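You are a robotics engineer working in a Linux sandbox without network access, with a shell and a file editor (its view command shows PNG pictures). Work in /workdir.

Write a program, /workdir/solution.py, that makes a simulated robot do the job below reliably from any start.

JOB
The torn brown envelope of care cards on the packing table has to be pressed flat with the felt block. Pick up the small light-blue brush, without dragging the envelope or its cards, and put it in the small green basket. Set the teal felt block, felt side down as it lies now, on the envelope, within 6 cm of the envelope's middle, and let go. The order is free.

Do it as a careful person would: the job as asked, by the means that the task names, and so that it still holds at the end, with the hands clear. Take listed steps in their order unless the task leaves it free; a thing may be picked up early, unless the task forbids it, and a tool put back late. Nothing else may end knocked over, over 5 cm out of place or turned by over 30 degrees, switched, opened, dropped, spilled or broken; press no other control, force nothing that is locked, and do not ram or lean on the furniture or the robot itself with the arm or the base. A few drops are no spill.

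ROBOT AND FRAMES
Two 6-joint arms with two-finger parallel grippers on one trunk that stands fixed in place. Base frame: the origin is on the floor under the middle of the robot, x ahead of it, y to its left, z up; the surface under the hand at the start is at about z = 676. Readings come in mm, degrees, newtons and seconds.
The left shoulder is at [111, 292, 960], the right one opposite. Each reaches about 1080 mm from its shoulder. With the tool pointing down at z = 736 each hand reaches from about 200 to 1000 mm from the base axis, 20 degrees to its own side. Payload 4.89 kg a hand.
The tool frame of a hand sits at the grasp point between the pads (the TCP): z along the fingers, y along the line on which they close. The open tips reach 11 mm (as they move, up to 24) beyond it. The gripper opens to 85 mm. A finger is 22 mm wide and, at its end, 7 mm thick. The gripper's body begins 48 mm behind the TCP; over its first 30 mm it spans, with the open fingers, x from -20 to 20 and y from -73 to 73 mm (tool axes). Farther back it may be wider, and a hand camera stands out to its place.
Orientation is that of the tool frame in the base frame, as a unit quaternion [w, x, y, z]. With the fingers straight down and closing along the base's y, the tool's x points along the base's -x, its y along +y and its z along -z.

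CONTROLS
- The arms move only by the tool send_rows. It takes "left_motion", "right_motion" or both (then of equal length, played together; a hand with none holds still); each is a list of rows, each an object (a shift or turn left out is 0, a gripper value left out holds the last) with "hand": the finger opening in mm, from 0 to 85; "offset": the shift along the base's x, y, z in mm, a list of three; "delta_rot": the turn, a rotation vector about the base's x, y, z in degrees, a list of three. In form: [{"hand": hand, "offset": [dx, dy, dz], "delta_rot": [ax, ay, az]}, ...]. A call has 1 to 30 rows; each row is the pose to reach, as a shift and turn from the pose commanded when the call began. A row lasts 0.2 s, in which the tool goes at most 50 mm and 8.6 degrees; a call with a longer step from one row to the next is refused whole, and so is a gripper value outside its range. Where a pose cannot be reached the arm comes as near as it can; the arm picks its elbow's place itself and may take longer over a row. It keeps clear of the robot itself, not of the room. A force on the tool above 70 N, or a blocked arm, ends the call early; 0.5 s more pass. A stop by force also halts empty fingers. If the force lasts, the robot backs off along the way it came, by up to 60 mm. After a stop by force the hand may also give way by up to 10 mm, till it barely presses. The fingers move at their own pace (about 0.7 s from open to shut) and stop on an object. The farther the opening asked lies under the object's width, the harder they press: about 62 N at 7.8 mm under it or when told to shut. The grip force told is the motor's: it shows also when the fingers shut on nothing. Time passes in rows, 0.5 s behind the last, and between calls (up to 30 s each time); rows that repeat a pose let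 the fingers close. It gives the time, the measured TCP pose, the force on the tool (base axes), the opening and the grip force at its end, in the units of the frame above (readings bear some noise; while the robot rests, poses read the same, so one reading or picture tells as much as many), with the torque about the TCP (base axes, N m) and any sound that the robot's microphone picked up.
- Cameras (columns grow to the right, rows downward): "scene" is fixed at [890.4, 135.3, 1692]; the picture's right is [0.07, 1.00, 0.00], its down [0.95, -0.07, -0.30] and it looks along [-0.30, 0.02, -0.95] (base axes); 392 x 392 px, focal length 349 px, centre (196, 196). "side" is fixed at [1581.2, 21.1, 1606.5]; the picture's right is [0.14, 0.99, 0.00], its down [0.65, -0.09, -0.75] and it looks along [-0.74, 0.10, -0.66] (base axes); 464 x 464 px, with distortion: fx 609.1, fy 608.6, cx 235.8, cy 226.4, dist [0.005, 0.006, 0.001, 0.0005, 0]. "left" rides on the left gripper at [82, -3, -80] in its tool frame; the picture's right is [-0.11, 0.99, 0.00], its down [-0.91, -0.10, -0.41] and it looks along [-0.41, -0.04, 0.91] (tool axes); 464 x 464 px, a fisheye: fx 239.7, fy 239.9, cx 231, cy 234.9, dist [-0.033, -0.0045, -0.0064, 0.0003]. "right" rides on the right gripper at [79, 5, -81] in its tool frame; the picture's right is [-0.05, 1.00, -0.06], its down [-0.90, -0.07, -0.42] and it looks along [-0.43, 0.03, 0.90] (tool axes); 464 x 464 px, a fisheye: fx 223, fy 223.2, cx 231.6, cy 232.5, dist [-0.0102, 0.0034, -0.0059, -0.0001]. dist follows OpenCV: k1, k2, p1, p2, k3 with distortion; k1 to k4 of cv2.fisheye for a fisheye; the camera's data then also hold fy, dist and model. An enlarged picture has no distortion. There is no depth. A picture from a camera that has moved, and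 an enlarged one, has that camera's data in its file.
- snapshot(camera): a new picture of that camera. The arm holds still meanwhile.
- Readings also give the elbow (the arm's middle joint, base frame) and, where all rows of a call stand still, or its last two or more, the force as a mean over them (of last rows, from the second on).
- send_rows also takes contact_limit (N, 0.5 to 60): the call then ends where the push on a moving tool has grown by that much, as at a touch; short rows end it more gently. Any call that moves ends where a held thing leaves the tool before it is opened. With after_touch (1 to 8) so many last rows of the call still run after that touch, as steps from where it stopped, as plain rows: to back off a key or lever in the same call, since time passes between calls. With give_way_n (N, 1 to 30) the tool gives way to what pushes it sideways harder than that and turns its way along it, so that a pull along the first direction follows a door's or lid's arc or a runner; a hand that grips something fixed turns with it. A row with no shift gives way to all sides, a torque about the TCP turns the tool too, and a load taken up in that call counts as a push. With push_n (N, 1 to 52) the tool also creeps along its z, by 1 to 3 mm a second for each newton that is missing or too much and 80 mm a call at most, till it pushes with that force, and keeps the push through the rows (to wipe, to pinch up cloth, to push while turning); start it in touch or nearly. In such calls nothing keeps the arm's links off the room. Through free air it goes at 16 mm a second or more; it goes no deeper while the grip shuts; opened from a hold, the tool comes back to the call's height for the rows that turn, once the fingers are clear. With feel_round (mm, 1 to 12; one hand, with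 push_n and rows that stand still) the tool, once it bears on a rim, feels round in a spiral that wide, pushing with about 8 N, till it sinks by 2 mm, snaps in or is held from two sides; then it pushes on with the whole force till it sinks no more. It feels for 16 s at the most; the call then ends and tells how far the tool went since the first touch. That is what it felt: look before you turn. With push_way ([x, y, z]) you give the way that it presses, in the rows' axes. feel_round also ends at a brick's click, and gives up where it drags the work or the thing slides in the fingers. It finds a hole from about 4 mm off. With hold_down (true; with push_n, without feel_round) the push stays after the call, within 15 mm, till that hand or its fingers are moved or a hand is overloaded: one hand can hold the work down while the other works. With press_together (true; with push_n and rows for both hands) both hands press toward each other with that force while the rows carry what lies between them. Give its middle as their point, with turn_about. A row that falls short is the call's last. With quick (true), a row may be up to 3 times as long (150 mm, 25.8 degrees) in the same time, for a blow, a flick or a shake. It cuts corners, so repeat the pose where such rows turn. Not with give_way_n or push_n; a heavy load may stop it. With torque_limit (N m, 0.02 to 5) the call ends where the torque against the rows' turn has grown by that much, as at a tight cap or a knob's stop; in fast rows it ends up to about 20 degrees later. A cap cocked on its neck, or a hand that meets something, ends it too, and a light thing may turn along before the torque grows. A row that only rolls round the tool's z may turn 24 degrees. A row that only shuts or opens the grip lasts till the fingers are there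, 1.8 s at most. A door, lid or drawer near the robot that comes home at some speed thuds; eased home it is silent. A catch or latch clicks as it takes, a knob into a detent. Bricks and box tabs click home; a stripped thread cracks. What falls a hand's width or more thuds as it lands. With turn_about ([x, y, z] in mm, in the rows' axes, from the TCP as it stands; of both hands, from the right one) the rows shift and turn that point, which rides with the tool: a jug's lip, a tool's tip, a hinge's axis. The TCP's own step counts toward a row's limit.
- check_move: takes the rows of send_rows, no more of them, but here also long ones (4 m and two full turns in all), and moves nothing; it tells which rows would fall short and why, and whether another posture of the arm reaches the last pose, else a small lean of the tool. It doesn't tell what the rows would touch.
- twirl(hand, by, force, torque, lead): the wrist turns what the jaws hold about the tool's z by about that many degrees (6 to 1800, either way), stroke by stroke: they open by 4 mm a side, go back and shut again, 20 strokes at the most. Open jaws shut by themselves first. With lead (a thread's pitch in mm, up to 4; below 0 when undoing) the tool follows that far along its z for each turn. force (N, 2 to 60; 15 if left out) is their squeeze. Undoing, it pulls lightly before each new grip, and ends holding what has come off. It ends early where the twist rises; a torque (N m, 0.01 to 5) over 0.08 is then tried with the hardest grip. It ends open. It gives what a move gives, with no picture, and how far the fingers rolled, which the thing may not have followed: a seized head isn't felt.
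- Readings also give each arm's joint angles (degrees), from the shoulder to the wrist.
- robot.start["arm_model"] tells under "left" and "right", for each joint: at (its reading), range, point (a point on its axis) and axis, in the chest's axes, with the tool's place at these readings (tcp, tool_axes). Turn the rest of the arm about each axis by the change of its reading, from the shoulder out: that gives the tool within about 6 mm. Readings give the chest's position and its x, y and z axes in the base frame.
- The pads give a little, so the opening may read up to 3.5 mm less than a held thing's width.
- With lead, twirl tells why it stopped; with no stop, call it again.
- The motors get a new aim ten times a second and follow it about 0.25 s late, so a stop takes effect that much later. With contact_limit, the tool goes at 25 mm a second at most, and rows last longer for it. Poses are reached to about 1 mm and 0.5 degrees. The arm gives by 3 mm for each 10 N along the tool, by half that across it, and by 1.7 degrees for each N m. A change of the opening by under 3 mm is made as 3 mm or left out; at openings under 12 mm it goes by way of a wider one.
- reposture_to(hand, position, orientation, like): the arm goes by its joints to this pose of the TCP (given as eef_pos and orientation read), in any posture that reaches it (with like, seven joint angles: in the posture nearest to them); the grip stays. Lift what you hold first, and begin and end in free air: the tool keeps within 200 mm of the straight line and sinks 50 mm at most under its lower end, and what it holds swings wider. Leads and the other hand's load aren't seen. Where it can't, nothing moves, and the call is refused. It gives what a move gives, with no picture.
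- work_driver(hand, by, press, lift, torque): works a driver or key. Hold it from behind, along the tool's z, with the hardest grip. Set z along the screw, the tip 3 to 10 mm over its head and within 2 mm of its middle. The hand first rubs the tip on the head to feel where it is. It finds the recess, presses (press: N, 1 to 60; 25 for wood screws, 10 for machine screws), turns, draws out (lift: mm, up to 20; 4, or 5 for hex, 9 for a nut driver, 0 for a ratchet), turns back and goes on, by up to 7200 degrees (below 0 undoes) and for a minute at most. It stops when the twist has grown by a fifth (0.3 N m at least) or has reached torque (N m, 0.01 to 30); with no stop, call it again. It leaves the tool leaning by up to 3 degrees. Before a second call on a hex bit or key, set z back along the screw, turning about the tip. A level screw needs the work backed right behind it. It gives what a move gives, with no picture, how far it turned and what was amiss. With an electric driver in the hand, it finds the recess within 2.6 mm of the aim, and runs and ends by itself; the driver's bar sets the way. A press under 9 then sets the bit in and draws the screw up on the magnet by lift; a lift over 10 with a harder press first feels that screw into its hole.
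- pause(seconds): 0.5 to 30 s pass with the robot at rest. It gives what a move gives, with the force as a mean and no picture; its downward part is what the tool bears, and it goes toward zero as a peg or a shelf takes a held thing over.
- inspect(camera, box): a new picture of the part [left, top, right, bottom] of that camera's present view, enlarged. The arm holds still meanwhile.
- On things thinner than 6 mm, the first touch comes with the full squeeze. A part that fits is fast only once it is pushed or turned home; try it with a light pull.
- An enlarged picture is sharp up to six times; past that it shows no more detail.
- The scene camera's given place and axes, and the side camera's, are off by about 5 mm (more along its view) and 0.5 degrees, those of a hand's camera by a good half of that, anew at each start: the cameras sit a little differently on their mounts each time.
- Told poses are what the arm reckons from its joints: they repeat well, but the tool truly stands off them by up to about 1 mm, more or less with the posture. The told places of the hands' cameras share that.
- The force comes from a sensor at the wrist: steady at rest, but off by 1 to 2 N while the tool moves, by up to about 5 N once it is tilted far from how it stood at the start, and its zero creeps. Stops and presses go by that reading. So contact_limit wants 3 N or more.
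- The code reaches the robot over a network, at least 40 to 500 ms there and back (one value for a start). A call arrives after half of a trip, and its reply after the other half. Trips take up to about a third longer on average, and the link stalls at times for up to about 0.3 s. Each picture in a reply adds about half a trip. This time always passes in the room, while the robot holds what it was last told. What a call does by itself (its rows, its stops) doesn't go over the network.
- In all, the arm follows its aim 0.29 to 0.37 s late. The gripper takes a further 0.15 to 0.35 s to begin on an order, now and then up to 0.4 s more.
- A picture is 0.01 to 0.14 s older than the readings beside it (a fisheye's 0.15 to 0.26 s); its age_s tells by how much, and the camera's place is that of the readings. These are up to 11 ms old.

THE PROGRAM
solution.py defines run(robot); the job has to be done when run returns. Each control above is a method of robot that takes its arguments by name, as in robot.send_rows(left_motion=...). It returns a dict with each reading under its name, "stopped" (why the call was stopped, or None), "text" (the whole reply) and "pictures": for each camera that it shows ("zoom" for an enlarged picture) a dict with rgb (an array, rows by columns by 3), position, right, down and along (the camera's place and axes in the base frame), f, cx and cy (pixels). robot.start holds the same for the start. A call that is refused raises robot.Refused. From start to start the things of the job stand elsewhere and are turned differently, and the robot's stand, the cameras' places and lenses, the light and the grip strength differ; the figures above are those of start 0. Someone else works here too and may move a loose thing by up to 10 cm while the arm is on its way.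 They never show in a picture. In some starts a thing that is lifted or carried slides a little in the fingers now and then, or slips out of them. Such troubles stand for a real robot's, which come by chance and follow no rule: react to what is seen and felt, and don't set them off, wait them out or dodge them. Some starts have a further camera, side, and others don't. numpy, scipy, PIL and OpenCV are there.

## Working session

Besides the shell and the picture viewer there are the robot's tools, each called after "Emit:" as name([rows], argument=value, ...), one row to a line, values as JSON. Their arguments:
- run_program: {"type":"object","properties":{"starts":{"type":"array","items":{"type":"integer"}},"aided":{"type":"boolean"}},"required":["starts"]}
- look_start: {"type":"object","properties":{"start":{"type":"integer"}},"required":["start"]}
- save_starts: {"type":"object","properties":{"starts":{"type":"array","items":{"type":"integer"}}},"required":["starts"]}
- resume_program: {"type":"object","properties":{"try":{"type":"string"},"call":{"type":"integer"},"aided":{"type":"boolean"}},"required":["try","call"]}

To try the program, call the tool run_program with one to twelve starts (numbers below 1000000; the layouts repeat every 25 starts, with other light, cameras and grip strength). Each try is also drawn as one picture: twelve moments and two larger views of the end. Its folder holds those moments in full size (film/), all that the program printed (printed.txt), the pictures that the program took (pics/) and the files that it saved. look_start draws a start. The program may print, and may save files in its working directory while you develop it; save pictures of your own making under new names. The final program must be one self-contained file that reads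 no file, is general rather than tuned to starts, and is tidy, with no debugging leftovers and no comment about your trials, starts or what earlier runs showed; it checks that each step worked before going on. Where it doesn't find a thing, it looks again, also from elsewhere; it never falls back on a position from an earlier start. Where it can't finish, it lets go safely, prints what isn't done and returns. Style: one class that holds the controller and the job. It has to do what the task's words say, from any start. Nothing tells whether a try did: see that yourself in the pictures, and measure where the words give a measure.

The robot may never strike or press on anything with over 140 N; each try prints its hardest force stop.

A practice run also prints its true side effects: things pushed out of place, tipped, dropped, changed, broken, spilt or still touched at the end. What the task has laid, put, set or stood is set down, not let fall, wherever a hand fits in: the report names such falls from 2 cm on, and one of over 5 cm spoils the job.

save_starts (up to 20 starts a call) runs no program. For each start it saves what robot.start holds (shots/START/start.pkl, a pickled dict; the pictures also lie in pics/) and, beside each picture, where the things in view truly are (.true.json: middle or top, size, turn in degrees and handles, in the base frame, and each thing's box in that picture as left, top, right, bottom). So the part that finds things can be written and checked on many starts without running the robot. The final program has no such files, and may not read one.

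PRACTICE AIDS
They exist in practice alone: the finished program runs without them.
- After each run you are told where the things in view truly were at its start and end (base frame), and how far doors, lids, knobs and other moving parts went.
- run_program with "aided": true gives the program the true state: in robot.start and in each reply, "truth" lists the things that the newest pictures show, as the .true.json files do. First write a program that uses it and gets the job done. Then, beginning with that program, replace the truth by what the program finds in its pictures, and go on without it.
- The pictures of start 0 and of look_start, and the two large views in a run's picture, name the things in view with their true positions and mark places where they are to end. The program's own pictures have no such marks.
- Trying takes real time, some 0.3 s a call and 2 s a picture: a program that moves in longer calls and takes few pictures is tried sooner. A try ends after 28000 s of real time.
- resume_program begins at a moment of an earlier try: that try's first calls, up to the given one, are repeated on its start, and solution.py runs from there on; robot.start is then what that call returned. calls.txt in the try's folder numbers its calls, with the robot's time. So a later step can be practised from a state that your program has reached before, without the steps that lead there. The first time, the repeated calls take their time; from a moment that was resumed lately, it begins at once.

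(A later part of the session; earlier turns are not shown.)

```bash
cd /workdir/dev; sed -n 420,720p p3_job.py; cat p4_log.py p5_sab.py build.sh sm.py
```

```text
        """After a touch, sink on toward the pose to tell a firm support from a false alarm."""
        for _ in range(4):
            before = self.pose()[0][2]
            if not self.feel_down(place, frame, 60):
                return False
            if before - self.pose()[0][2] < 1.5:
                break
        return True

    # ------------------------------------------------------------ planning

    @staticmethod
    def cheapest(options, extra):
        """The best option once extra(option), which is slow to reckon, is added to its cost."""
        best, bound = None, np.inf
        for option in sorted(options, key=lambda option: option.cost):
            if option.cost >= bound:
                break
            option.cost += extra(option)
            if option.cost < bound:
                best, bound = option, option.cost
        return best

    def room_at(self, obstacles, balls):
        """The room that an arm has from the obstacles, and its bulky parts from the table."""
        bulky = balls[balls[:, 3] > 15]
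        return min(self.gap(obstacles, balls), (bulky[:, 2] - bulky[:, 3]).min() - self.table - 15)

    @staticmethod
    def crowding(room):
        """A cost for having so little room."""
        return 2 * max(0, 10 - room) + 10 * max(0, 2 - room)

    def best_grasp(self, thing, hand):
        """The best way for a hand to take a thing, leaning only as far as the reach asks for; None if there is none."""
        if thing.kind == 'block':
            width, low, twists = BLOCK[1] * thing.scale, 26 * thing.scale if thing.roll else 6, {0: 0, 180: 0}
        elif thing.roll:
            width, low = (HEAD - 1) * thing.scale, 7
            skews = range(-40, 41, 10) if thing.roll == 180 else (0,)
            twists = {flip + skew: 0.4 * abs(skew) + 15 * (not flip) for flip in (0, 180) for skew in skews}
        else:
            # By the tuft, best with one pad toward the handle, which then cannot swing down.
            width, low = TUFT * thing.scale, 17 * thing.scale + 2.5
            twists = {twist: np.interp(abs(twist), (0, 90, 180), (35, 0, 20)) for twist in range(-180, 180, 15)}
        options = []
        for twist, lean in itertools.product(twists, range(-50, 51, 5)):
            frame = tool_frame(thing.yaw + twist, lean)
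            # The pads' lower corner stays at the height low, and their axis meets the thing's 8 mm from the tips.
            tips = thing.at + 8 * frame[:, 2]
            tips[2] = thing.at[2] + low + 10 * abs(frame[2, 0])
            place = tips - tip_reach(width) * frame[:, 2]
            swing = abs(self.posture(hand, place, frame).roll - self.now[hand + '_joint angles'][6])
            cost = twists[twist] + abs(lean) + 0.5 * max(lean, 0) + 0.03 * swing + self.strain(hand, place, frame)
            options += [SimpleNamespace(thing=thing, hand=hand, place=place, frame=frame, width=width,
                                        opening=min(width + spare, OPEN), cost=cost + (30 - spare) / 2)
                        for spare in (30, 14)]
        obstacles, onward = self.obstacles(hand, without=thing.kind), {}

        def extra(grasp):
            grasp.room = self.room_at(obstacles, self.arm_balls(hand, grasp.place, grasp.frame, grasp.opening))
            key = grasp.frame.tobytes()
            if key not in onward:
                onward[key] = self.placing(grasp, obstacles)
            return self.crowding(grasp.room) + (onward[key].cost if onward[key] else np.inf)

        return self.cheapest(options, extra)

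    def placing(self, grasp, obstacles):
        """The best tool pose at which a thing, so held, rests in its goal; None if there is none."""
        thing, goal = grasp.thing, self.things[GOALS[grasp.thing.kind]]
        rests, height, roll = [], self.support(goal.at), thing.roll
        if thing.kind == 'brush':
            for flip, skew, shift in itertools.product((0, 180), (0, 15, -15, 30, -30), (0, 5, 10, 15, 20)):
                yaw = goal.yaw + flip + skew
                head = goal.at + (shift - (HANDLE - HEAD / 2) / 2 * thing.scale) * turn(UP, yaw)[:, 0]
                rests.append((head, yaw, 0.1 * abs(skew) + 0.2 * shift))
        else:
            inward = unit((self.arms[grasp.hand].base - goal.at) * [1, 1, 0])
            for yaw, short in itertools.product(range(0, 360, 15), (10, 22, 34)):
                rests.append((goal.at + short * inward, goal.yaw + yaw, short - 10 + 0.05 * abs(wrap(yaw, 90))))
            if roll:
                # A block that lay on its side is stood on an edge, past its balance, and tips onto its felt.
                height, roll = height + 7, np.copysign(35, roll)
        options, wrist = [], self.posture(grasp.hand, *(self.pose() if self.load else (grasp.place, grasp.frame))).roll
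        for (at, yaw, cost), droop in itertools.product(rests, {0, thing.pitch}):
            rest = changed(thing, at=np.r_[at[:2], height], yaw=yaw, pitch=0, roll=roll)
            spin = attitude(changed(rest, pitch=droop)) @ attitude(thing).T
            place, frame = placed(rest, PIVOT) + spin @ (grasp.place - placed(thing, PIVOT)), spin @ grasp.frame
            cost += abs(droop) + self.strain(grasp.hand, place, frame)
            if cost < np.inf:
                cost += (0.15 if self.load else 0.03) * abs(self.posture(grasp.hand, place, frame).roll - wrist)
                options.append(SimpleNamespace(thing=rest, place=place, frame=frame, cost=cost))

        def extra(option):
            balls = self.arm_balls(grasp.hand, option.place, option.frame, grasp.width + LET_GO)
            return self.crowding(min(self.room_at(obstacles, balls), self.gap(obstacles, balls_of(option.thing))))

        return self.cheapest(options, extra)

    # ------------------------------------------------------------ taking and putting

    def approach(self, name):
        """Bring an open hand over the thing, ready to take it; true if it got there."""
        grasps = filter(None, (self.best_grasp(self.things[name], hand) for hand in HANDS))
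        for grasp in sorted(grasps, key=lambda grasp: grasp.cost + 25 * self.parked(grasp.hand)):
            self.engage(grasp.hand)
            poses = self.route(grasp.place + HOVER * UP, grasp.frame)
            if self.in_reach(poses + [(grasp.place, grasp.frame)]):
                return self.follow(poses, OPEN)
        raise RuntimeError(f'the {name} is out of reach')

    def sight(self, name, leniency):
        """Look at the thing and what is round it from where the hand is; None if it isn't seen."""
        view = self.look()
        for other, thing in list(self.things.items()):
            if other != name and apart(thing.at, view['position']) < 260:
                self.track(other, [view], -0.08)
        return self.track(name, [view], leniency)

    def holding(self):
        return self.now[self.hand + '_grasp_force'] > 4 and self.opening() > self.load.squeezed + 1.5

    def is_near(self, place, frame):
        """Whether the tool stands about over that pose."""
        return apart(self.pose()[0], place) < 28 and np.trace(self.pose()[1].T @ frame) > 2.9

    def line_up(self, name):
        """Move over the thing till the hand camera shows it under the fingers; the grasp, or None."""
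        for _ in range(4):
            thing = self.sight(name, 0.1)
            if not thing:
                self.mistaken.append(self.things[name])
                self.search(name, self.things[name].at)
                return None
            grasp = self.best_grasp(thing, self.hand)
            if not grasp or self.is_near(grasp.place, grasp.frame):
                return grasp
            if not self.travel(grasp.place + HOVER * UP, grasp.frame):
                return None
        return None

    def take(self, name):
        """Pick the thing up, looking again at every stage; true if it is in the hand."""
        grasp = self.approach(name) and self.line_up(name)
        if not grasp or not self.move(grasp.place + 60 * UP, grasp.frame, 15, grasp.opening):
            return False
        met = self.feel_down(grasp.place, grasp.frame, 4)
        thing, (place, frame) = self.track(name, [self.look()], 0.2), self.pose()
        if not thing or apart(thing.at, grasp.thing.at) > 12 or place[2] > grasp.place[2] + 8:
            self.rise(HOVER)
            return False
        if met or apart(thing.at, grasp.thing.at) > 3:
            self.move(place + np.r_[(thing.at - grasp.thing.at)[:2], 6 * met], frame, CREEP)
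        grasp.thing, grasp.squeezed = thing, grasp.width - SQUEEZE
        self.grip(grasp.squeezed)
        grasp.place, grasp.frame = self.pose()
        self.load = grasp
        if self.holding():
            grasp.width = self.opening()
            self.rise(CLEAR - self.headroom(*self.pose()), 10)
        if not self.holding():
            self.let_go()
        return self.load is not None

    def let_go(self):
        """Open the fingers a little, draw the hand back and up, and open it wide."""
        thing, self.load = self.carried(*self.pose()), None
        self.things[thing.kind] = rolled(thing, 0, self.support(thing.at))
        self.grip(self.opening() + LET_GO)
        place, frame = self.pose()
        back = (place - 20 * frame[:, 2], frame)
        up = (back[0] + max(20, self.table + 160 - back[0][2]) * UP, frame)
        self.follow(self.way((place, frame), back, CREEP) + self.way(back, up, 20))
        self.grip(OPEN)

    def lower(self, place, frame):
        """Sink with the held thing toward the pose till it is borne; true if it then lies low and is still held."""
        def held_over(height):
            return self.holding() and self.pose()[0][2] > place[2] + height

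        if self.feel_down(place - 10 * UP, frame, 28) and held_over(5):
            self.bears(place - 10 * UP, frame)
        if self.load.thing.kind == 'block' and not self.load.thing.roll and held_over(12):
            self.feel_down(place, frame, 60, SETTLE)
        return self.holding() and not held_over(30)

    def put(self, name):
        """Carry the held thing to its goal and lower it; true if it rests there, still held."""
        goal = GOALS[name]
        height = CLEAR + (BASKET[2] * self.things[goal].scale if goal == 'basket' else PAPER)

        def planned():
            plan = self.holding() and self.placing(self.load, self.obstacles(self.hand, without=name))
            if plan:
                plan.over = (plan.place + (height - self.headroom(plan.place, plan.frame)) * UP, plan.frame)
            return plan

        for _ in range(5):
            plan = planned()
            if not plan:
                return False
            if not self.travel(*plan.over):
                continue
            if not (self.track(goal, [self.look_past_load()], 0.2)
                    or self.track(goal, self.enlarged([self.things[goal].at]), 0.1)):
                return False
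            plan = planned()
            if plan and self.is_near(*plan.over) and self.move(*plan.over, 15) and self.lower(plan.place, plan.frame):
                return True
            if self.holding() and self.headroom(*self.pose()) < height - 3:
                self.rise(height - self.headroom(*self.pose()))
        return False

    def put_aside(self):
        """Set what is held on free table, or failing that on whatever is under it, and let go."""
        if self.holding():
            place, frame = self.pose()
            spot = np.r_[self.bare_spot([])[0][:2], place[2] + CLEAR - self.headroom(place, frame)]
            if self.strain(self.hand, spot, frame) < np.inf:
                self.travel(spot, frame)
        if self.holding():
            place, frame = self.pose()
            self.lower(place + (self.table - self.carried(place, frame).at[2]) * UP, frame)
        self.let_go()

    def in_place(self, name):
        """Whether the thing, as last seen, lies where the job wants it."""
        thing, goal = self.things[name], self.things[GOALS[name]]
        if name == 'brush':
            return within(placed(thing, np.array([[-HEAD / 2, 0, 12], [HANDLE, 0, 7]])), goal, BASKET_FLOOR + 16)
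        return not thing.roll and apart(thing.at, goal.at) < 45

    def shift(self, name):
        """Make one attempt at taking a thing to its goal, and see where it is afterwards."""
        if self.take(name):
            stranded = not self.put(name) and self.holding()
            if stranded:
                self.put_aside()
            else:
                self.let_go()
            if not self.sight(name, 0):
                self.search(name, self.things[name].at)
            if stranded:
                self.search(GOALS[name], self.things[GOALS[name]].at)
        if self.in_place(name):
            self.done.add(name)

    def review(self):
        """With the hands parked, see that what was done still holds."""
        self.park(*HANDS)
        for name in sorted(self.done):
            self.done.remove(name)
            pair = (GOALS[name], name)
            place = self.things[GOALS[name]].at
            views = self.enlarged([place])[:1]
            if not (all(self.track(each, views) for each in pair) and self.in_place(name)):
                views = self.look_over(place)
                for each in pair:
                    if not self.track(each, views, 0.1):
                        self.search(each, place)
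            if self.in_place(name):
                self.done.add(name)

    def work(self):
        self.survey()
        grasps = {hand: self.best_grasp(self.things['brush'], hand) for hand in HANDS}
        self.engage(min(HANDS, key=lambda hand: grasps[hand].cost if grasps[hand] else np.inf))
        self.touch_table()
        attempts = dict.fromkeys(CARRIED, 8)
        while any(attempts[name] and name not in self.done for name in CARRIED):
            for name in CARRIED:
                while attempts[name] and name not in self.done:
                    attempts[name] -= 1
                    try:
                        self.shift(name)
                    except (RuntimeError, self.robot.Refused) as trouble:
                        print(f'Trouble with the {name}: {trouble}')
                        attempts[name] //= 2
                        if self.load:
                            self.put_aside()
            self.review()

    def run(self):
        try:
            self.work()
        except (RuntimeError, self.robot.Refused) as trouble:
            print(f'Stopping: {trouble}')
        try:
            if self.load:
                self.put_aside()
            if self.table:
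                self.park(*HANDS)
        except self.robot.Refused as trouble:
            print(f'The hands could not be cleared: {trouble}')
        for name, task in (('brush', 'the brush in the basket'), ('block', 'the felt block on the envelope')):
            print(f"{'Done' if name in self.done else 'Not done'}: {task}.")


def run(robot):
    Job(robot).run()


# ======== development logging (not part of the final program)
import pickle, time, re
def log(*a): print(*a, file=open('log.txt', 'a'))
def ts(t): return None if t is None else f"{t.kind} {np.round(t.at,1).tolist()} yaw {wrap(t.yaw):.0f} roll {t.roll} sc {t.scale:.2f} q {t.quality:.2f} sh {t.shown:.2f}"
def short(v):
    if isinstance(v, np.ndarray): return np.round(v).tolist() if v.size < 5 else ''
    if isinstance(v, (str, int, float, bool, type(None), np.bool_)): return v
    return ''
class Dev(Job):
    n = 0
    def send(s, rows, **kw):
        ok = super().send(rows, **kw); r = s.now; h = s.hand
        extra = [re.sub('the force on the tool changed by.*', 'touch', l)[:150] for l in r['text'].split('\n') if not l.startswith(('left_', 'right_', 'chest', 't:', 'left joints', 'right joints'))]
        log('   ', r['t'], h, len(rows), r[h + '_eef_pos'], 'w', r[h + '_grip_width'], r[h + '_grasp_force'], *extra); return ok
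    def view_of(s, camera, picture):
        v = super().view_of(camera, picture); s.n += 1; v['id'] = f'{s.n:02d}{camera}'
        pickle.dump({**{k: x for k, x in v.items() if k not in ('layers', 'rgb')}, 'png': cv2.imencode('.png', np.dstack([v['rgb'], (v['layers'][..., 3] * 255).astype(np.uint8)]))[1]}, open(f"v{v['id']}.pkl", 'wb')); return v
    def find(s, name, views, near=None, leniency=0.0):
        t = super().find(name, views, near, leniency); log('  find', name, [v['id'] for v in views], 'far' if near is None else 'near', ts(t)); return t
    def best_grasp(s, thing, hand):
        t0 = time.process_time(); g = super().best_grasp(thing, hand)
        if g: log('  grasp', g.hand, 'cost %.0f room %.0f lean %.0f twist %.0f open %.0f camz %.0f' % (g.cost, g.room, np.degrees(np.arccos(np.clip(-g.frame[2, 2], -1, 1))), wrap(np.degrees(np.arctan2(-g.frame[0, 1], g.frame[1, 1])) - thing.yaw), g.opening, (g.frame @ s.arms[g.hand].camera)[2]), '%.1fs' % (time.process_time() - t0))
        return g
    def look_past_load(s):
        a = s.carried(*s.pose()); v = super().look_past_load(); b = s.carried(*s.pose())
        log('  held', v['id'], 'pitch %.0f -> %.0f dyaw %.0f' % (a.pitch, b.pitch, wrap(b.yaw - a.yaw))); return v
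    def lower(s, place, frame):
        r = super().lower(place, frame); log('  lowered', r, 'high by %.1f' % (s.pose()[0][2] - place[2])); return r
def wrapm(n):
    f = getattr(Job, n)
    def g(s, *a, **k):
        log('>', n, *[short(x) for x in a]); r = f(s, *a, **k); log('<', n, short(r), *(['table', s.table] if n in ('survey', 'touch_table') else []), *([s.arms[s.hand].camera_error.round(1), round(s.arms[s.hand].camera_trust, 2)] if n == 'calibrate_camera' else [])); return r
    setattr(Dev, n, g)
for n_ in 'survey touch_table calibrate_camera search take put put_aside review look_over tip_over'.split():
    if hasattr(Job, n_): wrapm(n_)
def run(robot): Dev(robot).run()


# ======== stress test (not part of the final program)
DROP = {'brush': 2, 'block': 1}
MISPLACE = False
TIP = True
class Sab(Dev):
    def __init__(s, robot):
        super().__init__(robot)
        s.rng = np.random.default_rng(int(robot.start['pictures']['scene']['rgb'].sum()) % 100000)
        s.drops = dict(DROP); s.input = False; s.moved = set()
        if s.rng.random() < 0.6: s.fixed_cameras = ['scene']; robot.start['pictures'].pop('side', None)
    def misplace(s, name):
        if MISPLACE and name not in s.moved:
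            s.moved.add(name)
            if s.rng.random() < 0.5:
                a = s.rng.uniform(0, 360) if name != 'brush' else s.rng.uniform(90, 200)
                s.things[name] = changed(s.things[name], at=s.things[name].at + 100 * turn(UP, a)[:, 0], yaw=s.things[name].yaw + s.rng.uniform(-30, 30)); log('SAB misplace', name, round(a))
    tipped = False
    def tip(s):
        s.tipped = True; s.shallow = True; s.drops['block'] = 0
        if Dev.take(s, 'block'):
            place, frame = s.pose(); t = s.carried(place, frame); p = placed(t, PIVOT); best = None
            for a in (60, -60):
                for yaw in range(-90, 91, 15):
                    spin = turn(UP, yaw) @ turn(attitude(t)[:, 0], a); pose = (p + spin @ (place - p), spin @ frame); low = (pose[0] + (s.table + 7 - t.at[2]) * UP, pose[1])
                    c = s.strain(s.hand, *low) + s.crowding(s.room_at(s.obstacles(s.hand, 'block'), s.arm_balls(s.hand, *low, 50))) - 50 * pose[1][:, 2] @ unit(p - s.arms[s.hand].base)
                    if best is None or c < best[0]: best = (c, pose, low)
            log('SAB tip', round(best[0])); s.move(*best[1], 20); s.feel_down(best[2][0] - 10 * UP, best[2][1], 20); s.let_go(); s.search('block', s.things['block'].at)
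        s.shallow = False
    shallow = False
    def best_grasp(s, thing, hand):
        g = super().best_grasp(thing, hand)
        if g and s.shallow: g.place = g.place + 18 * UP
        return g
    def take(s, name):
        if TIP and name == 'block' and not s.tipped: s.tip()
        s.misplace(name); return super().take(name)
    def put(s, name):
        if not s.drops[name]: s.misplace(GOALS[name])
        s.input = True; r = super().put(name); s.input = False; return r
    def send(s, rows, **kw):
        if s.input and s.load and len(rows) > 3 and s.drops[s.load.thing.kind]:
            s.drops[s.load.thing.kind] -= 1
            k = int(s.rng.integers(0, int(len(rows) * 0.65))); rows = rows[:k + 5]; rows[k] = {**rows[k], 'hand': float(s.load.width + 8)}
            log('SAB drop at', k); super().send(rows, **kw); super().send([{'hand': float(s.load.squeezed)}]); return False
        return super().send(rows, **kw)
def run(robot): Sab(robot).run()
cd /workdir/dev; cat p1_base.py p2_room.py p3_job.py "$@" > ../solution.py; python3 -c "import ast;ast.parse(open('/workdir/solution.py').read())"
import sys,glob,re
for d in sorted(glob.glob(f'/workdir/runs/{sys.argv[1]}_start*'),key=lambda d:int(d.split('start')[-1])):
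    L=open(d+'/log.txt').read().split('\n');out=[];g=''
    for i,l in enumerate(L):
        if l.startswith('  grasp'): m=re.search(r'grasp (.)\w+ cost (\S+) room (\S+) lean (\S+) twist (\S+)',l);g='%s c%s r%s L%s T%s'%m.groups()
        if l.startswith('< take'): out.append('['+g+']' if 'True' in l else 'TAKEFAIL')
        if l.startswith('  held'):
            a,b=re.search(r'pitch (\S+) -> (\S+)',l).groups()
            if abs(float(a)-float(b))>1: out.append('droop'+b)
        if l.startswith('  lowered'): out.append(('low' if 'True' in l else 'LOWFAIL')+l.split()[-1])
        if l.startswith('SAB'): out.append('*'+''.join(l.split()[1:3]))
        if 'left the tool' in l: out.append('SLIP')
        if 'out of reach' in l: out.append('REACH')
        if re.match('> (put_aside|look_over|tip_over)',l): out.append(l.split()[1].upper())
        if l.startswith('> search') and i>5: out.append('SEARCH'+l.split()[2])
        if l.startswith('< calibrate'): out.append('cal'+l.split()[-1])
        if re.search(r'roll -?[1-9]',l): out.append(l.split()[1][:2]+re.search(r'roll (\S+)',l)[1])
    q=[float(x) for x in re.findall(r"find brush \['\d+(?:left|right)'\].* q (\S+)",'\n'.join(L))]
    print(d.split('start')[-1],'' if 'side' in L[1] else 'NOSIDE',*out,'qb',min(q))
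```

```bash
cd /workdir; ls runs | tail -12; cat runs/011_start231/log.txt | cut -c1-200 | tail -50; echo ------; cat runs/011_start238/log.txt | cut -c1-200 | head -70
```

```text
010_start205
010_start208
010_start212
010_start215
010_start217
010_start223
011_start203
011_start205
011_start215
011_start227
011_start231
011_start238
  grasp left cost 0 room 21 lean 0 twist -180 open 70 camz 86 0.0s
    192.3 left 6 [584.2, 198.6, 858.7] w 70.0 0.1
    196.1 left 15 [583.1, 198.3, 798.7] w 70.0 0.2
  find block ['29left'] near block [584.5, 198.9, 752.4] yaw 111 roll 0 sc 1.02 q 0.96 sh 0.99
    199.7 left 3 [583.1, 198.3, 798.9] w 39.9 75.5
    202.0 left 7 [583.6, 198.1, 838.3] w 39.9 75.5
< take True
SAB tip 28
    205.6 left 13 [560.7, 196.2, 824.0] w 39.9 74.9
    208.8 left 16 [560.8, 196.2, 791.8] w 39.9 75.2 stopped in row 13 (left hand): touch
    210.7 left 3 [560.8, 196.2, 792.1] w 54.5 0.1
    214.4 left 14 [543.7, 193.8, 911.9] w 54.5 0.0
    216.4 left 3 [543.7, 193.7, 912.0] w 85.1 0.1
> search block [575.0, 198.0, 752.0]
  find block ['30scene'] far None
> look_over [575.0, 198.0, 752.0]
    220.3 left 12 [572.1, 117.2, 976.6] w 85.1 0.1
< look_over 
  find block ['31left'] far block [563.3, 195.0, 752.4] yaw 95 roll -90 sc 1.02 q 0.77 sh 1.00
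< search None
> take block
  grasp left cost 2 room 35 lean 0 twist -180 open 69 camz 86 0.0s
  grasp right cost 6 room 40 lean 0 twist 0 open 69 camz 84 0.0s
    224.4 left 12 [563.6, 194.7, 901.1] w 85.1 0.1
  find block ['32left'] near block [563.1, 196.7, 752.4] yaw 96 roll -90 sc 1.02 q 0.72 sh 1.00
  grasp left cost 2 room 34 lean 0 twist -180 open 69 camz 86 0.0s
    227.0 left 6 [563.0, 196.4, 861.0] w 69.3 0.1
    230.9 left 15 [563.0, 196.3, 801.2] w 69.3 0.0
  find block ['33left'] near block [564.7, 198.8, 752.4] yaw 97 roll -90 sc 1.02 q 0.80 sh 1.00
    233.8 left 3 [563.1, 196.3, 801.5] w 39.6 75.4
    236.3 left 8 [562.7, 196.4, 841.7] w 39.6 75.3
< take True
> put block
    241.8 left 23 [886.7, 150.7, 835.4] w 39.6 75.7
  held 34left pitch 0 -> 0 dyaw 0
  find envelope ['34left'] near envelope [885.9, 125.0, 752.4] yaw 3 roll 0 sc 1.05 q 0.76 sh 0.46
    243.8 left 4 [883.9, 150.3, 835.6] w 39.6 75.0
    247.9 left 19 [883.4, 150.2, 798.4] w 39.6 75.2 stopped in row 17 (left hand): touch
  lowered True high by -0.5
< put True
    249.8 left 3 [883.2, 150.2, 798.1] w 54.5 0.1
    253.4 left 14 [886.3, 166.7, 912.5] w 54.5 0.0
    255.3 left 3 [886.3, 166.7, 912.4] w 85.1 0.0
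  find envelope ['35left'] near envelope [885.6, 125.2, 752.4] yaw 4 roll 0 sc 1.05 q 0.75 sh 0.79
  find block ['35left'] near block [881.0, 129.5, 753.9] yaw 168 roll 0 sc 1.02 q 0.90 sh 0.94
> review
    260.6 left 19 [479.9, 329.9, 1152.5] w 85.1 0.1
  find envelope ['36scene'] near envelope [888.8, 123.7, 752.4] yaw 4 roll 0 sc 1.04 q 0.73 sh 1.00
  find block ['36scene'] near block [886.3, 133.1, 753.9] yaw 168 roll 0 sc 1.03 q 0.91 sh 1.00
< review None
------
> survey
  find basket ['01scene', '02right', '03left', '04side'] far basket [520.7, -245.9, 760.0] yaw 83 roll 0 sc 1.04 q 0.92 sh 1.00
  find envelope ['01scene', '02right', '03left', '04side'] far envelope [900.0, -46.9, 760.0] yaw 175 roll 0 sc 1.05 q 0.73 sh 1.00
  find block ['01scene', '02right', '03left', '04side'] far block [390.2, 198.6, 760.0] yaw 8 roll 0 sc 0.94 q 0.89 sh 1.00
> search brush [900.0, -47.0, 760.0]
  find brush ['05scene', '06side'] far brush [884.5, -109.0, 761.5] yaw 14 roll 0 sc 1.07 q 0.75 sh 1.00
< search None
< survey None table 760.0
  grasp left cost 44 room 40 lean 25 twist 120 open 61 camz 108 0.3s
  grasp right cost 14 room 40 lean 0 twist 90 open 61 camz 86 0.3s
    9.4 left 9 [480.0, 330.3, 1160.4] w 85.1 0.0
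> touch_table
    13.9 right 18 [710.2, -86.2, 874.1] w 0.0 53.5
> calibrate_camera
< calibrate_camera None [-2.8  1.8 -0. ] 0.75
  find basket ['08right'] near None
  find block ['08right'] near None
    21.3 right 30 [710.6, -86.6, 783.8] w 0.0 53.5 stopped in row 29 (right hand): touch
    22.6 right 19 [710.5, -86.6, 783.9] w 0.0 53.0 stopped in row 4 (right hand): touch
    25.3 right 9 [710.0, -86.9, 883.7] w 0.0 53.0
< touch_table None table 760.1423727505705
> take brush
  grasp left cost 45 room 40 lean 25 twist 120 open 61 camz 108 0.3s
  grasp right cost 14 room 40 lean 0 twist -90 open 61 camz 86 0.2s
    29.3 right 13 [884.9, -108.9, 905.5] w 85.1 0.1
  find envelope ['09right'] near envelope [893.8, -37.3, 760.1] yaw -5 roll 0 sc 1.03 q 0.68 sh 1.00
  find brush ['09right'] near brush [882.9, -105.4, 761.6] yaw 14 roll 0 sc 1.05 q 0.68 sh 1.00
  grasp right cost 11 room 40 lean 0 twist -90 open 60 camz 86 0.2s
    32.8 right 6 [883.1, -105.2, 864.9] w 61.1 0.1
    36.6 right 15 [882.6, -105.1, 805.1] w 61.1 0.1
  find brush ['10right'] near brush [883.0, -105.2, 761.6] yaw 15 roll 0 sc 1.05 q 0.73 sh 0.90
    40.3 right 3 [882.8, -105.1, 805.5] w 31.4 54.9
    43.3 right 11 [882.7, -105.2, 876.7] w 31.4 55.9
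< take True
> put brush
SAB drop at 6
    46.6 right 11 [711.0, -201.2, 920.7] w 39.7 0.2 heard: thud
    48.0 right 1 [711.0, -201.1, 920.6] w 22.7 0.0
< put False
    49.9 right 3 [711.0, -201.1, 920.6] w 36.8 0.2
    52.7 right 10 [710.8, -200.9, 960.5] w 36.8 0.1
    54.9 right 3 [710.8, -200.9, 960.5] w 84.8 0.1
  find basket ['11right'] near basket [519.5, -238.3, 760.1] yaw 84 roll 0 sc 1.04 q 0.89 sh 0.97
  find envelope ['11right'] near envelope [892.7, -36.0, 760.1] yaw -5 roll 0 sc 1.03 q 0.76 sh 0.94
  find brush ['11right'] near None
> search brush [711.0, -201.0, 760.0]
  find brush ['12scene', '13side'] far brush [844.7, -75.2, 761.6] yaw -4 roll -100 sc 1.05 q 0.75 sh 1.00
< search None
> take brush
  grasp left cost 32 room 40 lean 15 twist 180 open 70 camz 101 0.1s
  grasp right cost 13 room 40 lean 0 twist 180 open 70 camz 86 0.1s
    62.3 right 13 [480.5, -330.7, 1160.0] w 84.8 0.1
> take brush
  grasp left cost 32 room 40 lean 15 twist 180 open 70 camz 101 0.1s
  grasp right cost 11 room 40 lean 0 twist 180 open 70 camz 86 0.1s
    69.6 right 30 [844.1, -74.1, 897.1] w 84.8 0.0
    70.7 right 1 [844.8, -75.7, 890.9] w 84.8 0.1
  find envelope ['14right'] near envelope [893.7, -36.6, 760.1] yaw -5 roll 0 sc 1.03 q 0.73 sh 0.98
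  find brush ['14right'] near brush [840.7, -65.5, 761.6] yaw -3 roll -100 sc 1.05 q 0.69 sh 1.00
  grasp right cost 6 room 40 lean 0 twist -180 open 70 camz 86 0.1s
    74.2 right 6 [840.6, -66.0, 850.2] w 70.1 0.0
    78.1 right 15 [841.1, -65.5, 791.2] w 70.1 0.0
  find brush ['15right'] near brush [839.9, -65.4, 761.6] yaw -3 roll -100 sc 1.05 q 0.74 sh 1.00
    82.2 right 3 [841.1, -65.6, 791.4] w 39.0 53.9
    85.2 right 11 [841.0, -65.7, 861.3] w 39.0 53.8
< take True
> put brush
SAB drop at 1
    87.4 right 6 [822.0, -72.7, 892.9] w 47.7 0.1
    88.8 right 1 [822.0, -72.6, 892.9] w 31.7 0.0
```

```bash
cd /workdir; grep -n "" runs/011_start231/log.txt | cut -c1-190 | sed -n 60,165p
```

```text
60:    73.5 left 15 [787.8, 0.1, 781.4] w 70.0 0.1
61:  find brush ['13left'] near brush [790.4, -2.1, 752.4] yaw -36 roll -100 sc 1.05 q 0.70 sh 1.00
62:    75.9 left 1 [790.2, -2.4, 781.1] w 70.0 0.0
63:    78.2 left 3 [790.3, -2.2, 781.2] w 41.2 73.0
64:    81.2 left 11 [790.1, -2.2, 853.4] w 41.2 72.8
65:< take True
66:> put brush
67:SAB drop at 11
68:    85.5 left 16 [542.9, -84.7, 913.1] w 49.2 0.0 heard: thud
69:    87.0 left 1 [542.8, -84.7, 913.2] w 32.0 0.0
70:< put False
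71:    88.8 left 3 [542.8, -84.7, 913.2] w 45.9 0.1
72:    91.7 left 10 [542.7, -82.1, 953.3] w 45.9 0.1
73:    93.7 left 3 [542.7, -82.1, 953.4] w 85.1 0.1
74:  find basket ['14left'] near basket [541.6, -130.7, 752.4] yaw 94 roll 0 sc 1.03 q 0.92 sh 1.00
75:  find brush ['14left'] near None
76:> search brush [537.0, -86.0, 757.0]
77:  find brush ['15scene'] far brush [634.5, -55.6, 752.4] yaw -98 roll 100 sc 1.05 q 0.73 sh 1.00
78:< search None
79:> take brush
80:  grasp left cost 91 room -3 lean 10 twist -180 open 70 camz 70 1.4s
81:  grasp right cost 92 room -3 lean 10 twist -180 open 70 camz 69 1.5s
82:    102.4 left 12 [634.6, -58.1, 881.8] w 85.1 0.1
83:  find basket ['16left'] near None
84:  find brush ['16left'] near brush [628.2, -53.4, 752.4] yaw -98 roll 100 sc 1.05 q 0.56 sh 1.00
85:  grasp left cost 106 room -3 lean 15 twist -180 open 70 camz 62 1.4s
86:    107.1 left 6 [627.4, -57.2, 844.4] w 70.0 0.1
87:    109.0 left 15 [627.8, -57.6, 825.3] w 70.0 0.1 stopped in row 6 (left hand): touch
88:  find brush ['17left'] near brush [650.8, -34.6, 752.4] yaw -100 roll 0 sc 1.07 q 0.49 sh 1.00
89:    113.1 left 9 [627.8, -56.8, 925.4] w 70.0 0.0
90:< take False
91:> take brush
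92:  grasp left cost 8 room 12 lean 0 twist 90 open 61 camz 86 0.1s
93:  grasp right cost 7 room 12 lean 0 twist 90 open 61 camz 84 0.1s
94:    118.6 left 21 [650.8, -34.6, 896.0] w 85.1 0.0
95:  find basket ['18left'] near basket [543.3, -131.6, 752.4] yaw 94 roll 0 sc 1.03 q 0.92 sh 0.95
96:  find block ['18left'] near None
97:  find brush ['18left'] near brush [655.0, -26.9, 752.4] yaw -101 roll 0 sc 1.11 q 0.40 sh 1.00
98:  grasp left cost 5 room 15 lean 0 twist 90 open 62 camz 86 0.1s
99:    122.3 left 6 [655.1, -26.9, 856.9] w 63.4 0.0
100:    125.5 left 15 [655.5, -27.2, 808.6] w 63.4 0.0 stopped in row 13 (left hand): touch
101:  find brush ['19left'] near None
102:    129.3 left 9 [654.8, -27.2, 908.4] w 63.4 0.1
103:< take False
104:> take brush
105:  grasp left cost 5 room 15 lean 0 twist 90 open 62 camz 86 0.1s
106:  grasp right cost 7 room 15 lean 0 twist 90 open 62 camz 84 0.1s
107:    132.6 left 8 [655.2, -26.4, 896.7] w 85.1 0.0
108:  find basket ['20left'] near basket [543.5, -131.5, 752.4] yaw 94 roll 0 sc 1.03 q 0.91 sh 0.92
109:  find block ['20left'] near block [585.4, 200.2, 752.4] yaw 111 roll 0 sc 1.02 q 0.92 sh 0.59
110:  find brush ['20left'] near brush [655.9, -26.6, 752.4] yaw -101 roll 0 sc 1.13 q 0.44 sh 1.00
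111:  grasp left cost 6 room 15 lean 0 twist 90 open 63 camz 86 0.1s
112:    136.2 left 6 [656.0, -26.7, 857.6] w 63.4 0.1
113:    139.5 left 15 [656.2, -26.8, 808.9] w 63.4 0.1 stopped in row 13 (left hand): touch
114:  find brush ['21left'] near None
115:    143.2 left 9 [656.1, -27.1, 908.8] w 63.4 0.0
116:< take False
117:> take brush
118:  grasp left cost 6 room 15 lean 0 twist 90 open 63 camz 86 0.1s
119:  grasp right cost 7 room 15 lean 0 twist 90 open 63 camz 84 0.2s
120:    146.6 left 8 [655.9, -26.0, 896.6] w 85.1 0.1
121:  find basket ['22left'] near basket [543.5, -131.5, 752.4] yaw 94 roll 0 sc 1.03 q 0.91 sh 0.92
122:  find block ['22left'] near block [585.5, 200.1, 752.4] yaw 111 roll 0 sc 1.02 q 0.92 sh 0.59
123:  find brush ['22left'] near brush [655.2, -26.2, 752.4] yaw -101 roll 0 sc 1.13 q 0.43 sh 1.00
124:  grasp left cost 6 room 15 lean 0 twist 90 open 63 camz 86 0.1s
125:    150.3 left 6 [655.1, -26.0, 857.2] w 63.4 0.0
126:    153.6 left 15 [655.0, -27.1, 808.7] w 63.4 0.5 stopped in row 13 (left hand): touch
127:  find brush ['23left'] near None
128:    157.2 left 9 [654.9, -27.3, 908.3] w 63.4 0.1
129:< take False
130:> take brush
131:  grasp left cost 6 room 15 lean 0 twist 90 open 63 camz 86 0.1s
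132:  grasp right cost 7 room 15 lean 0 twist 90 open 63 camz 84 0.2s
133:    160.6 left 8 [655.1, -25.4, 897.3] w 85.1 0.1
134:  find basket ['24left'] near basket [543.6, -131.6, 752.4] yaw 94 roll 0 sc 1.03 q 0.91 sh 0.92
135:  find block ['24left'] near block [585.6, 200.6, 752.4] yaw 111 roll 0 sc 1.02 q 0.92 sh 0.61
136:  find brush ['24left'] near brush [656.4, -26.7, 752.4] yaw -102 roll 0 sc 1.13 q 0.46 sh 1.00
137:  grasp left cost 6 room 16 lean 0 twist 90 open 63 camz 86 0.1s
138:    164.3 left 6 [656.1, -26.5, 857.2] w 63.4 0.0
139:    167.6 left 15 [656.9, -26.7, 808.5] w 63.4 0.0 stopped in row 13 (left hand): touch
140:  find brush ['25left'] near None
141:    171.2 left 9 [656.8, -27.3, 908.9] w 63.4 0.1
142:< take False
143:> take brush
144:  grasp left cost 6 room 16 lean 0 twist 90 open 63 camz 86 0.1s
145:  grasp right cost 7 room 16 lean 0 twist 90 open 63 camz 84 0.2s
146:    174.6 left 8 [656.5, -26.2, 896.8] w 85.1 0.1
147:  find basket ['26left'] near basket [543.6, -131.7, 752.4] yaw 94 roll 0 sc 1.03 q 0.91 sh 0.92
148:  find block ['26left'] near block [585.6, 200.1, 752.4] yaw 111 roll 0 sc 1.02 q 0.92 sh 0.60
149:  find brush ['26left'] near brush [656.2, -26.8, 752.4] yaw -102 roll 0 sc 1.13 q 0.44 sh 1.00
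150:  grasp left cost 6 room 15 lean 0 twist 90 open 63 camz 86 0.1s
151:    178.4 left 6 [656.4, -27.0, 857.0] w 63.4 0.0
152:    181.7 left 15 [655.8, -27.0, 808.7] w 63.4 0.1 stopped in row 13 (left hand): touch
153:  find brush ['27left'] near None
154:    185.3 left 9 [655.7, -26.7, 908.4] w 63.4 0.0
155:< take False
156:> take block
157:  grasp left cost 3 room 19 lean 0 twist -180 open 69 camz 86 0.0s
158:  grasp right cost 32 room 40 lean 25 twist -180 open 69 camz 110 0.2s
159:    189.6 left 15 [585.8, 199.7, 898.5] w 85.1 0.2
160:  find block ['28left'] near block [583.8, 198.2, 752.4] yaw 111 roll 0 sc 1.03 q 0.89 sh 1.00
161:  grasp left cost 0 room 21 lean 0 twist -180 open 70 camz 86 0.0s
162:    192.3 left 6 [584.2, 198.6, 858.7] w 70.0 0.1
163:    196.1 left 15 [583.1, 198.3, 798.7] w 70.0 0.2
164:  find block ['29left'] near block [584.5, 198.9, 752.4] yaw 111 roll 0 sc 1.02 q 0.96 sh 0.99
165:    199.7 left 3 [583.1, 198.3, 798.9] w 39.9 75.5
```

```bash
cd /workdir; grep -n "" runs/011_start238/log.txt | cut -c1-190 | sed -n 70,135p; cat runs/011_start238/printed.txt
```

```text
70:    88.8 right 1 [822.0, -72.6, 892.9] w 31.7 0.0
71:< put False
72:    90.6 right 3 [822.0, -72.6, 892.9] w 45.4 0.1
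73:    93.5 right 10 [822.0, -72.7, 932.6] w 45.4 0.1
74:    95.5 right 3 [822.0, -72.7, 932.6] w 85.1 0.0
75:  find envelope ['16right'] near envelope [893.3, -36.9, 760.1] yaw -5 roll 0 sc 1.03 q 0.73 sh 1.00
76:  find brush ['16right'] near brush [836.8, -46.3, 761.6] yaw -19 roll -100 sc 1.05 q 0.67 sh 1.00
77:> take brush
78:  grasp left cost 31 room 40 lean 5 twist 0 open 70 camz 77 0.1s
79:  grasp right cost 5 room 40 lean 0 twist 180 open 70 camz 86 0.0s
80:    100.1 right 10 [836.3, -45.8, 891.0] w 85.1 0.0
81:  find envelope ['17right'] near envelope [894.1, -36.8, 760.1] yaw -5 roll 0 sc 1.03 q 0.73 sh 0.99
82:  find brush ['17right'] near brush [837.7, -46.1, 761.6] yaw -19 roll -100 sc 1.05 q 0.72 sh 1.00
83:  grasp right cost 5 room 40 lean 0 twist -180 open 70 camz 86 0.0s
84:    103.7 right 6 [838.1, -46.2, 851.0] w 70.4 0.1
85:    107.5 right 15 [837.1, -46.0, 790.5] w 70.4 0.1
86:  find brush ['18right'] near brush [837.4, -46.2, 761.6] yaw -19 roll -100 sc 1.05 q 0.74 sh 1.00
87:    111.2 right 3 [837.1, -46.0, 790.6] w 40.3 68.4
88:    114.2 right 11 [836.9, -45.9, 860.6] w 40.3 67.3
89:< take True
90:> put brush
91:    120.5 right 23 [525.2, -193.1, 909.0] w 38.7 43.1
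92:  held 19right pitch -0 -> -0 dyaw 0
93:  find basket ['19right'] near basket [517.8, -236.2, 760.1] yaw 84 roll 0 sc 1.04 q 0.95 sh 0.75
94:    122.6 right 4 [523.2, -190.6, 908.0] w 38.7 43.2
95:    129.4 right 30 [522.7, -190.5, 793.6] w 38.7 43.1
96:    130.7 right 5 [522.4, -191.2, 792.8] w 38.7 43.3 stopped in row 3 (right hand): touch
97:  lowered True high by -0.8
98:< put True
99:    132.6 right 3 [522.4, -191.2, 792.8] w 53.1 0.0
100:    136.2 right 14 [523.0, -188.4, 920.3] w 53.1 0.1
101:    138.2 right 3 [523.1, -188.4, 920.2] w 85.1 0.1
102:  find basket ['20right'] near basket [518.0, -236.1, 760.1] yaw 84 roll 0 sc 1.04 q 0.95 sh 0.99
103:  find brush ['20right'] near None
104:> search brush [516.0, -192.0, 765.0]
105:  find brush ['21scene', '22side'] far brush [527.2, -199.3, 764.8] yaw -99 roll -100 sc 1.05 q 0.74 sh 1.00
106:< search None
107:> take block
108:  grasp left cost 22 room 40 lean 15 twist 0 open 66 camz 101 0.1s
109:  grasp right cost 13 room 40 lean 10 twist 180 open 66 camz 99 0.1s
110:    147.1 right 21 [388.1, 198.2, 907.9] w 85.1 0.2
111:  find block ['23right'] near block [383.4, 203.4, 760.1] yaw 8 roll 0 sc 1.01 q 0.75 sh 1.00
112:  grasp right cost 11 room 40 lean 10 twist -180 open 69 camz 99 0.1s
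113:    149.8 right 6 [380.7, 203.2, 868.1] w 69.1 0.1
114:    153.6 right 15 [380.9, 202.8, 806.9] w 69.1 0.0
115:  find block ['24right'] near block [384.4, 203.9, 760.1] yaw 8 roll 0 sc 1.00 q 0.93 sh 0.99
116:    156.9 right 3 [380.9, 202.8, 807.1] w 38.1 55.0
117:    159.1 right 7 [380.5, 202.7, 846.9] w 38.1 55.5
118:< take True
119:SAB tip 14
120:    164.7 right 30 [147.4, 191.4, 845.6] w 38.4 56.8 right hand out of reach, approached as far as the arm can: row 23 (row 23: the arm would meet the other arm; short by 6.0 mm and 2.0 
121:    165.7 right 30 [146.7, 191.7, 844.7] w 38.4 56.4 right hand out of reach, approached as far as the arm can: row 1 (row 1: the arm would meet the other arm; short by 4.0 mm and 1.0 de
122:    168.8 right 3 [146.5, 191.7, 846.4] w 52.8 0.4
123:    171.3 right 11 [154.7, 190.5, 883.1] w 52.8 0.1 right hand out of reach, approached as far as the arm can: row 8 (row 8: the arm would meet the other arm; short by 4.0 mm and 0.0 deg
124:    173.5 right 3 [157.1, 186.5, 877.5] w 83.2 0.1 the left upper arm leant on something, up to 23 N
125:> search block [139.0, 192.0, 760.0]
126:  find block ['25scene', '26side'] far None
127:> look_over [139.0, 192.0, 760.0]
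128:    177.5 right 25 [157.2, 196.7, 1033.0] w 84.8 0.2 right hand out of reach, approached as far as the arm can: row 10 (row 10: the arm would meet the other arm; short by 7.0 mm and 2.0 
129:< look_over 
130:  find block ['27right'] far None
131:  find block ['28scene', '29side', '30left', '31right'] far None
132:    185.7 right 24 [480.0, -330.3, 1159.3] w 84.8 0.1
133:  find block ['32scene', '33side'] far None
134:> look_over [500.0, 0.0, 760.0]
135:    192.1 left 22 [564.8, -38.5, 985.3] w 85.1 0.0
Trouble with the brush: the brush is out of reach
Trouble with the block: the block is nowhere to be seen
Trouble with the block: the block is out of reach
Trouble with the block: the block is out of reach
Done: the brush in the basket.
Not done: the felt block on the envelope.
```

```bash
cd /workdir/dev; cat mv.py off.py ed.py; python3 mv.py 3 1 011_start231:14,15,16,17,18,19
```

```text
import sys, pickle, cv2, numpy as np, glob
def load(p):
    v = pickle.load(open(p,'rb')); im = cv2.imdecode(v['png'], cv2.IMREAD_UNCHANGED); v['rgb'] = np.ascontiguousarray(im[...,:3]); v['free'] = im[...,3]/255.
    return v
if __name__ == '__main__':
    cols, scale = int(sys.argv[1]), float(sys.argv[2]); ims=[]
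    for a in sys.argv[3:]:
        run, ns = a.split(':')
        for n in ns.split(','):
            p = glob.glob(f'/workdir/runs/{run}/v{int(n):02d}[a-z]*.pkl')[0]; v = load(p)
            im = v['rgb'].astype(np.float32); im = 255*(im/255)**0.75
            im = cv2.resize(im.astype(np.uint8), (int(464*scale),)*2, interpolation=cv2.INTER_CUBIC)
            cv2.putText(im, run[4:]+' '+p.split('/')[-1][:-4], (4,14), 0, 0.5, (255,255,0), 1); ims.append(im)
    while len(ims)%cols: ims.append(0*ims[0])
    cv2.imwrite('/workdir/dev/pics/mv.png', np.vstack([np.hstack(ims[i:i+cols]) for i in range(0,len(ims),cols)])[...,::-1])
import sys, glob, pickle, cv2, numpy as np
sys.path.insert(0,'/workdir'); sys.path.insert(0,'/workdir/dev')
from types import SimpleNamespace as NS
import p1_base as S
from mv import load
def view(run, n):
    v = load(glob.glob(f'/workdir/runs/{run}/v{int(n):02d}[a-z]*.pkl')[0]); w = S.make_view(v, ()); w['layers'][...,3] = v['free']; return w
def T(kind, x, y, z, yaw, sc=1.0, roll=0): return NS(kind=kind, at=np.array([x,y,z],float), yaw=yaw, scale=sc, roll=roll, pitch=0)
def show(t): return f"{t.kind} {np.round(t.at,1)} yaw {t.yaw:.1f} pitch {t.pitch:.1f} roll {t.roll} sc {t.scale:.2f} q {t.quality:.2f} sh {t.shown:.2f}"
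def overlay(t, v, im=None):
    im = v['rgb'].copy() if im is None else im
    for part in S.PARTS[t.kind] + (S.PARTS['tuft'] if t.kind=='brush' else []):
        px = S.project(v, S.placed(t, part))[0]; cv2.polylines(im, [cv2.convexHull((px*16).astype(np.int32))], True, (255,0,0), 1, cv2.LINE_AA, 4)
    return im
def save(ims, cols, name='mv'):
    while len(ims)%cols: ims.append(0*ims[0])
    cv2.imwrite(f'/workdir/dev/pics/{name}.png', np.vstack([np.hstack(ims[i:i+cols]) for i in range(0,len(ims),cols)])[...,::-1])
import re
def sightings(pattern):
    for d in sorted(glob.glob(f'/workdir/runs/{pattern}_start*')):
        for m in re.finditer(r"find (\w+) \[(.*?)\] (far|near) \w+ \[(.*?)\] yaw (\S+) roll (\S+) sc (\S+) q (\S+) sh (\S+)", open(d+'/log.txt').read()):
            ids = re.findall(r"'(\d+)(\w+?)'", m[2])
            yield d.split('/')[-1], ids, S.changed(S.lying(m[1], np.array(eval(m[4])), float(m[5]), float(m[7])), roll=int(m[6]), quality=float(m[8]), shown=float(m[9]))
def panel(t, v, label='', size=190):
    k=S.KINDS[t.kind];m=S.placed(t,np.array([42.*(t.kind=='brush'),0,k.height]));grid=S.level_grid(m,k.radius+25-S.apart(m,t.at),k.grain)
    like,c,seen=S.likeness(t.kind,v,grid);im=cv2.remap(v['rgb'],S.project(v,grid)[0],None,cv2.INTER_LINEAR)
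    e=np.dstack([((like*.5+.5)*255).astype(np.uint8)]*3);e[seen==0]=(0,0,120)
    M=(S.silhouette(t,v['position'],grid)>.5).astype(np.uint8);o=(M-cv2.erode(M,np.ones((3,3))))>0;e[o]=(255,0,0)
    out=cv2.resize(np.hstack([im,e]),(2*size,size),interpolation=cv2.INTER_AREA);cv2.putText(out,label,(2,12),0,.4,(255,255,0),1);return out
class F:
    def __init__(s, p): s.p = '/workdir/dev/' + p; s.s = open(s.p).read()
    def sub(s, a, b):
        assert s.s.count(a) == 1, (s.s.count(a), a); s.s = s.s.replace(a, b)
    def between(s, a, b, new):
        i = s.s.index(a); j = s.s.index(b, i); s.s = s.s[:i] + new + s.s[j:]
    def save(s): open(s.p, 'w').write(s.s)
```

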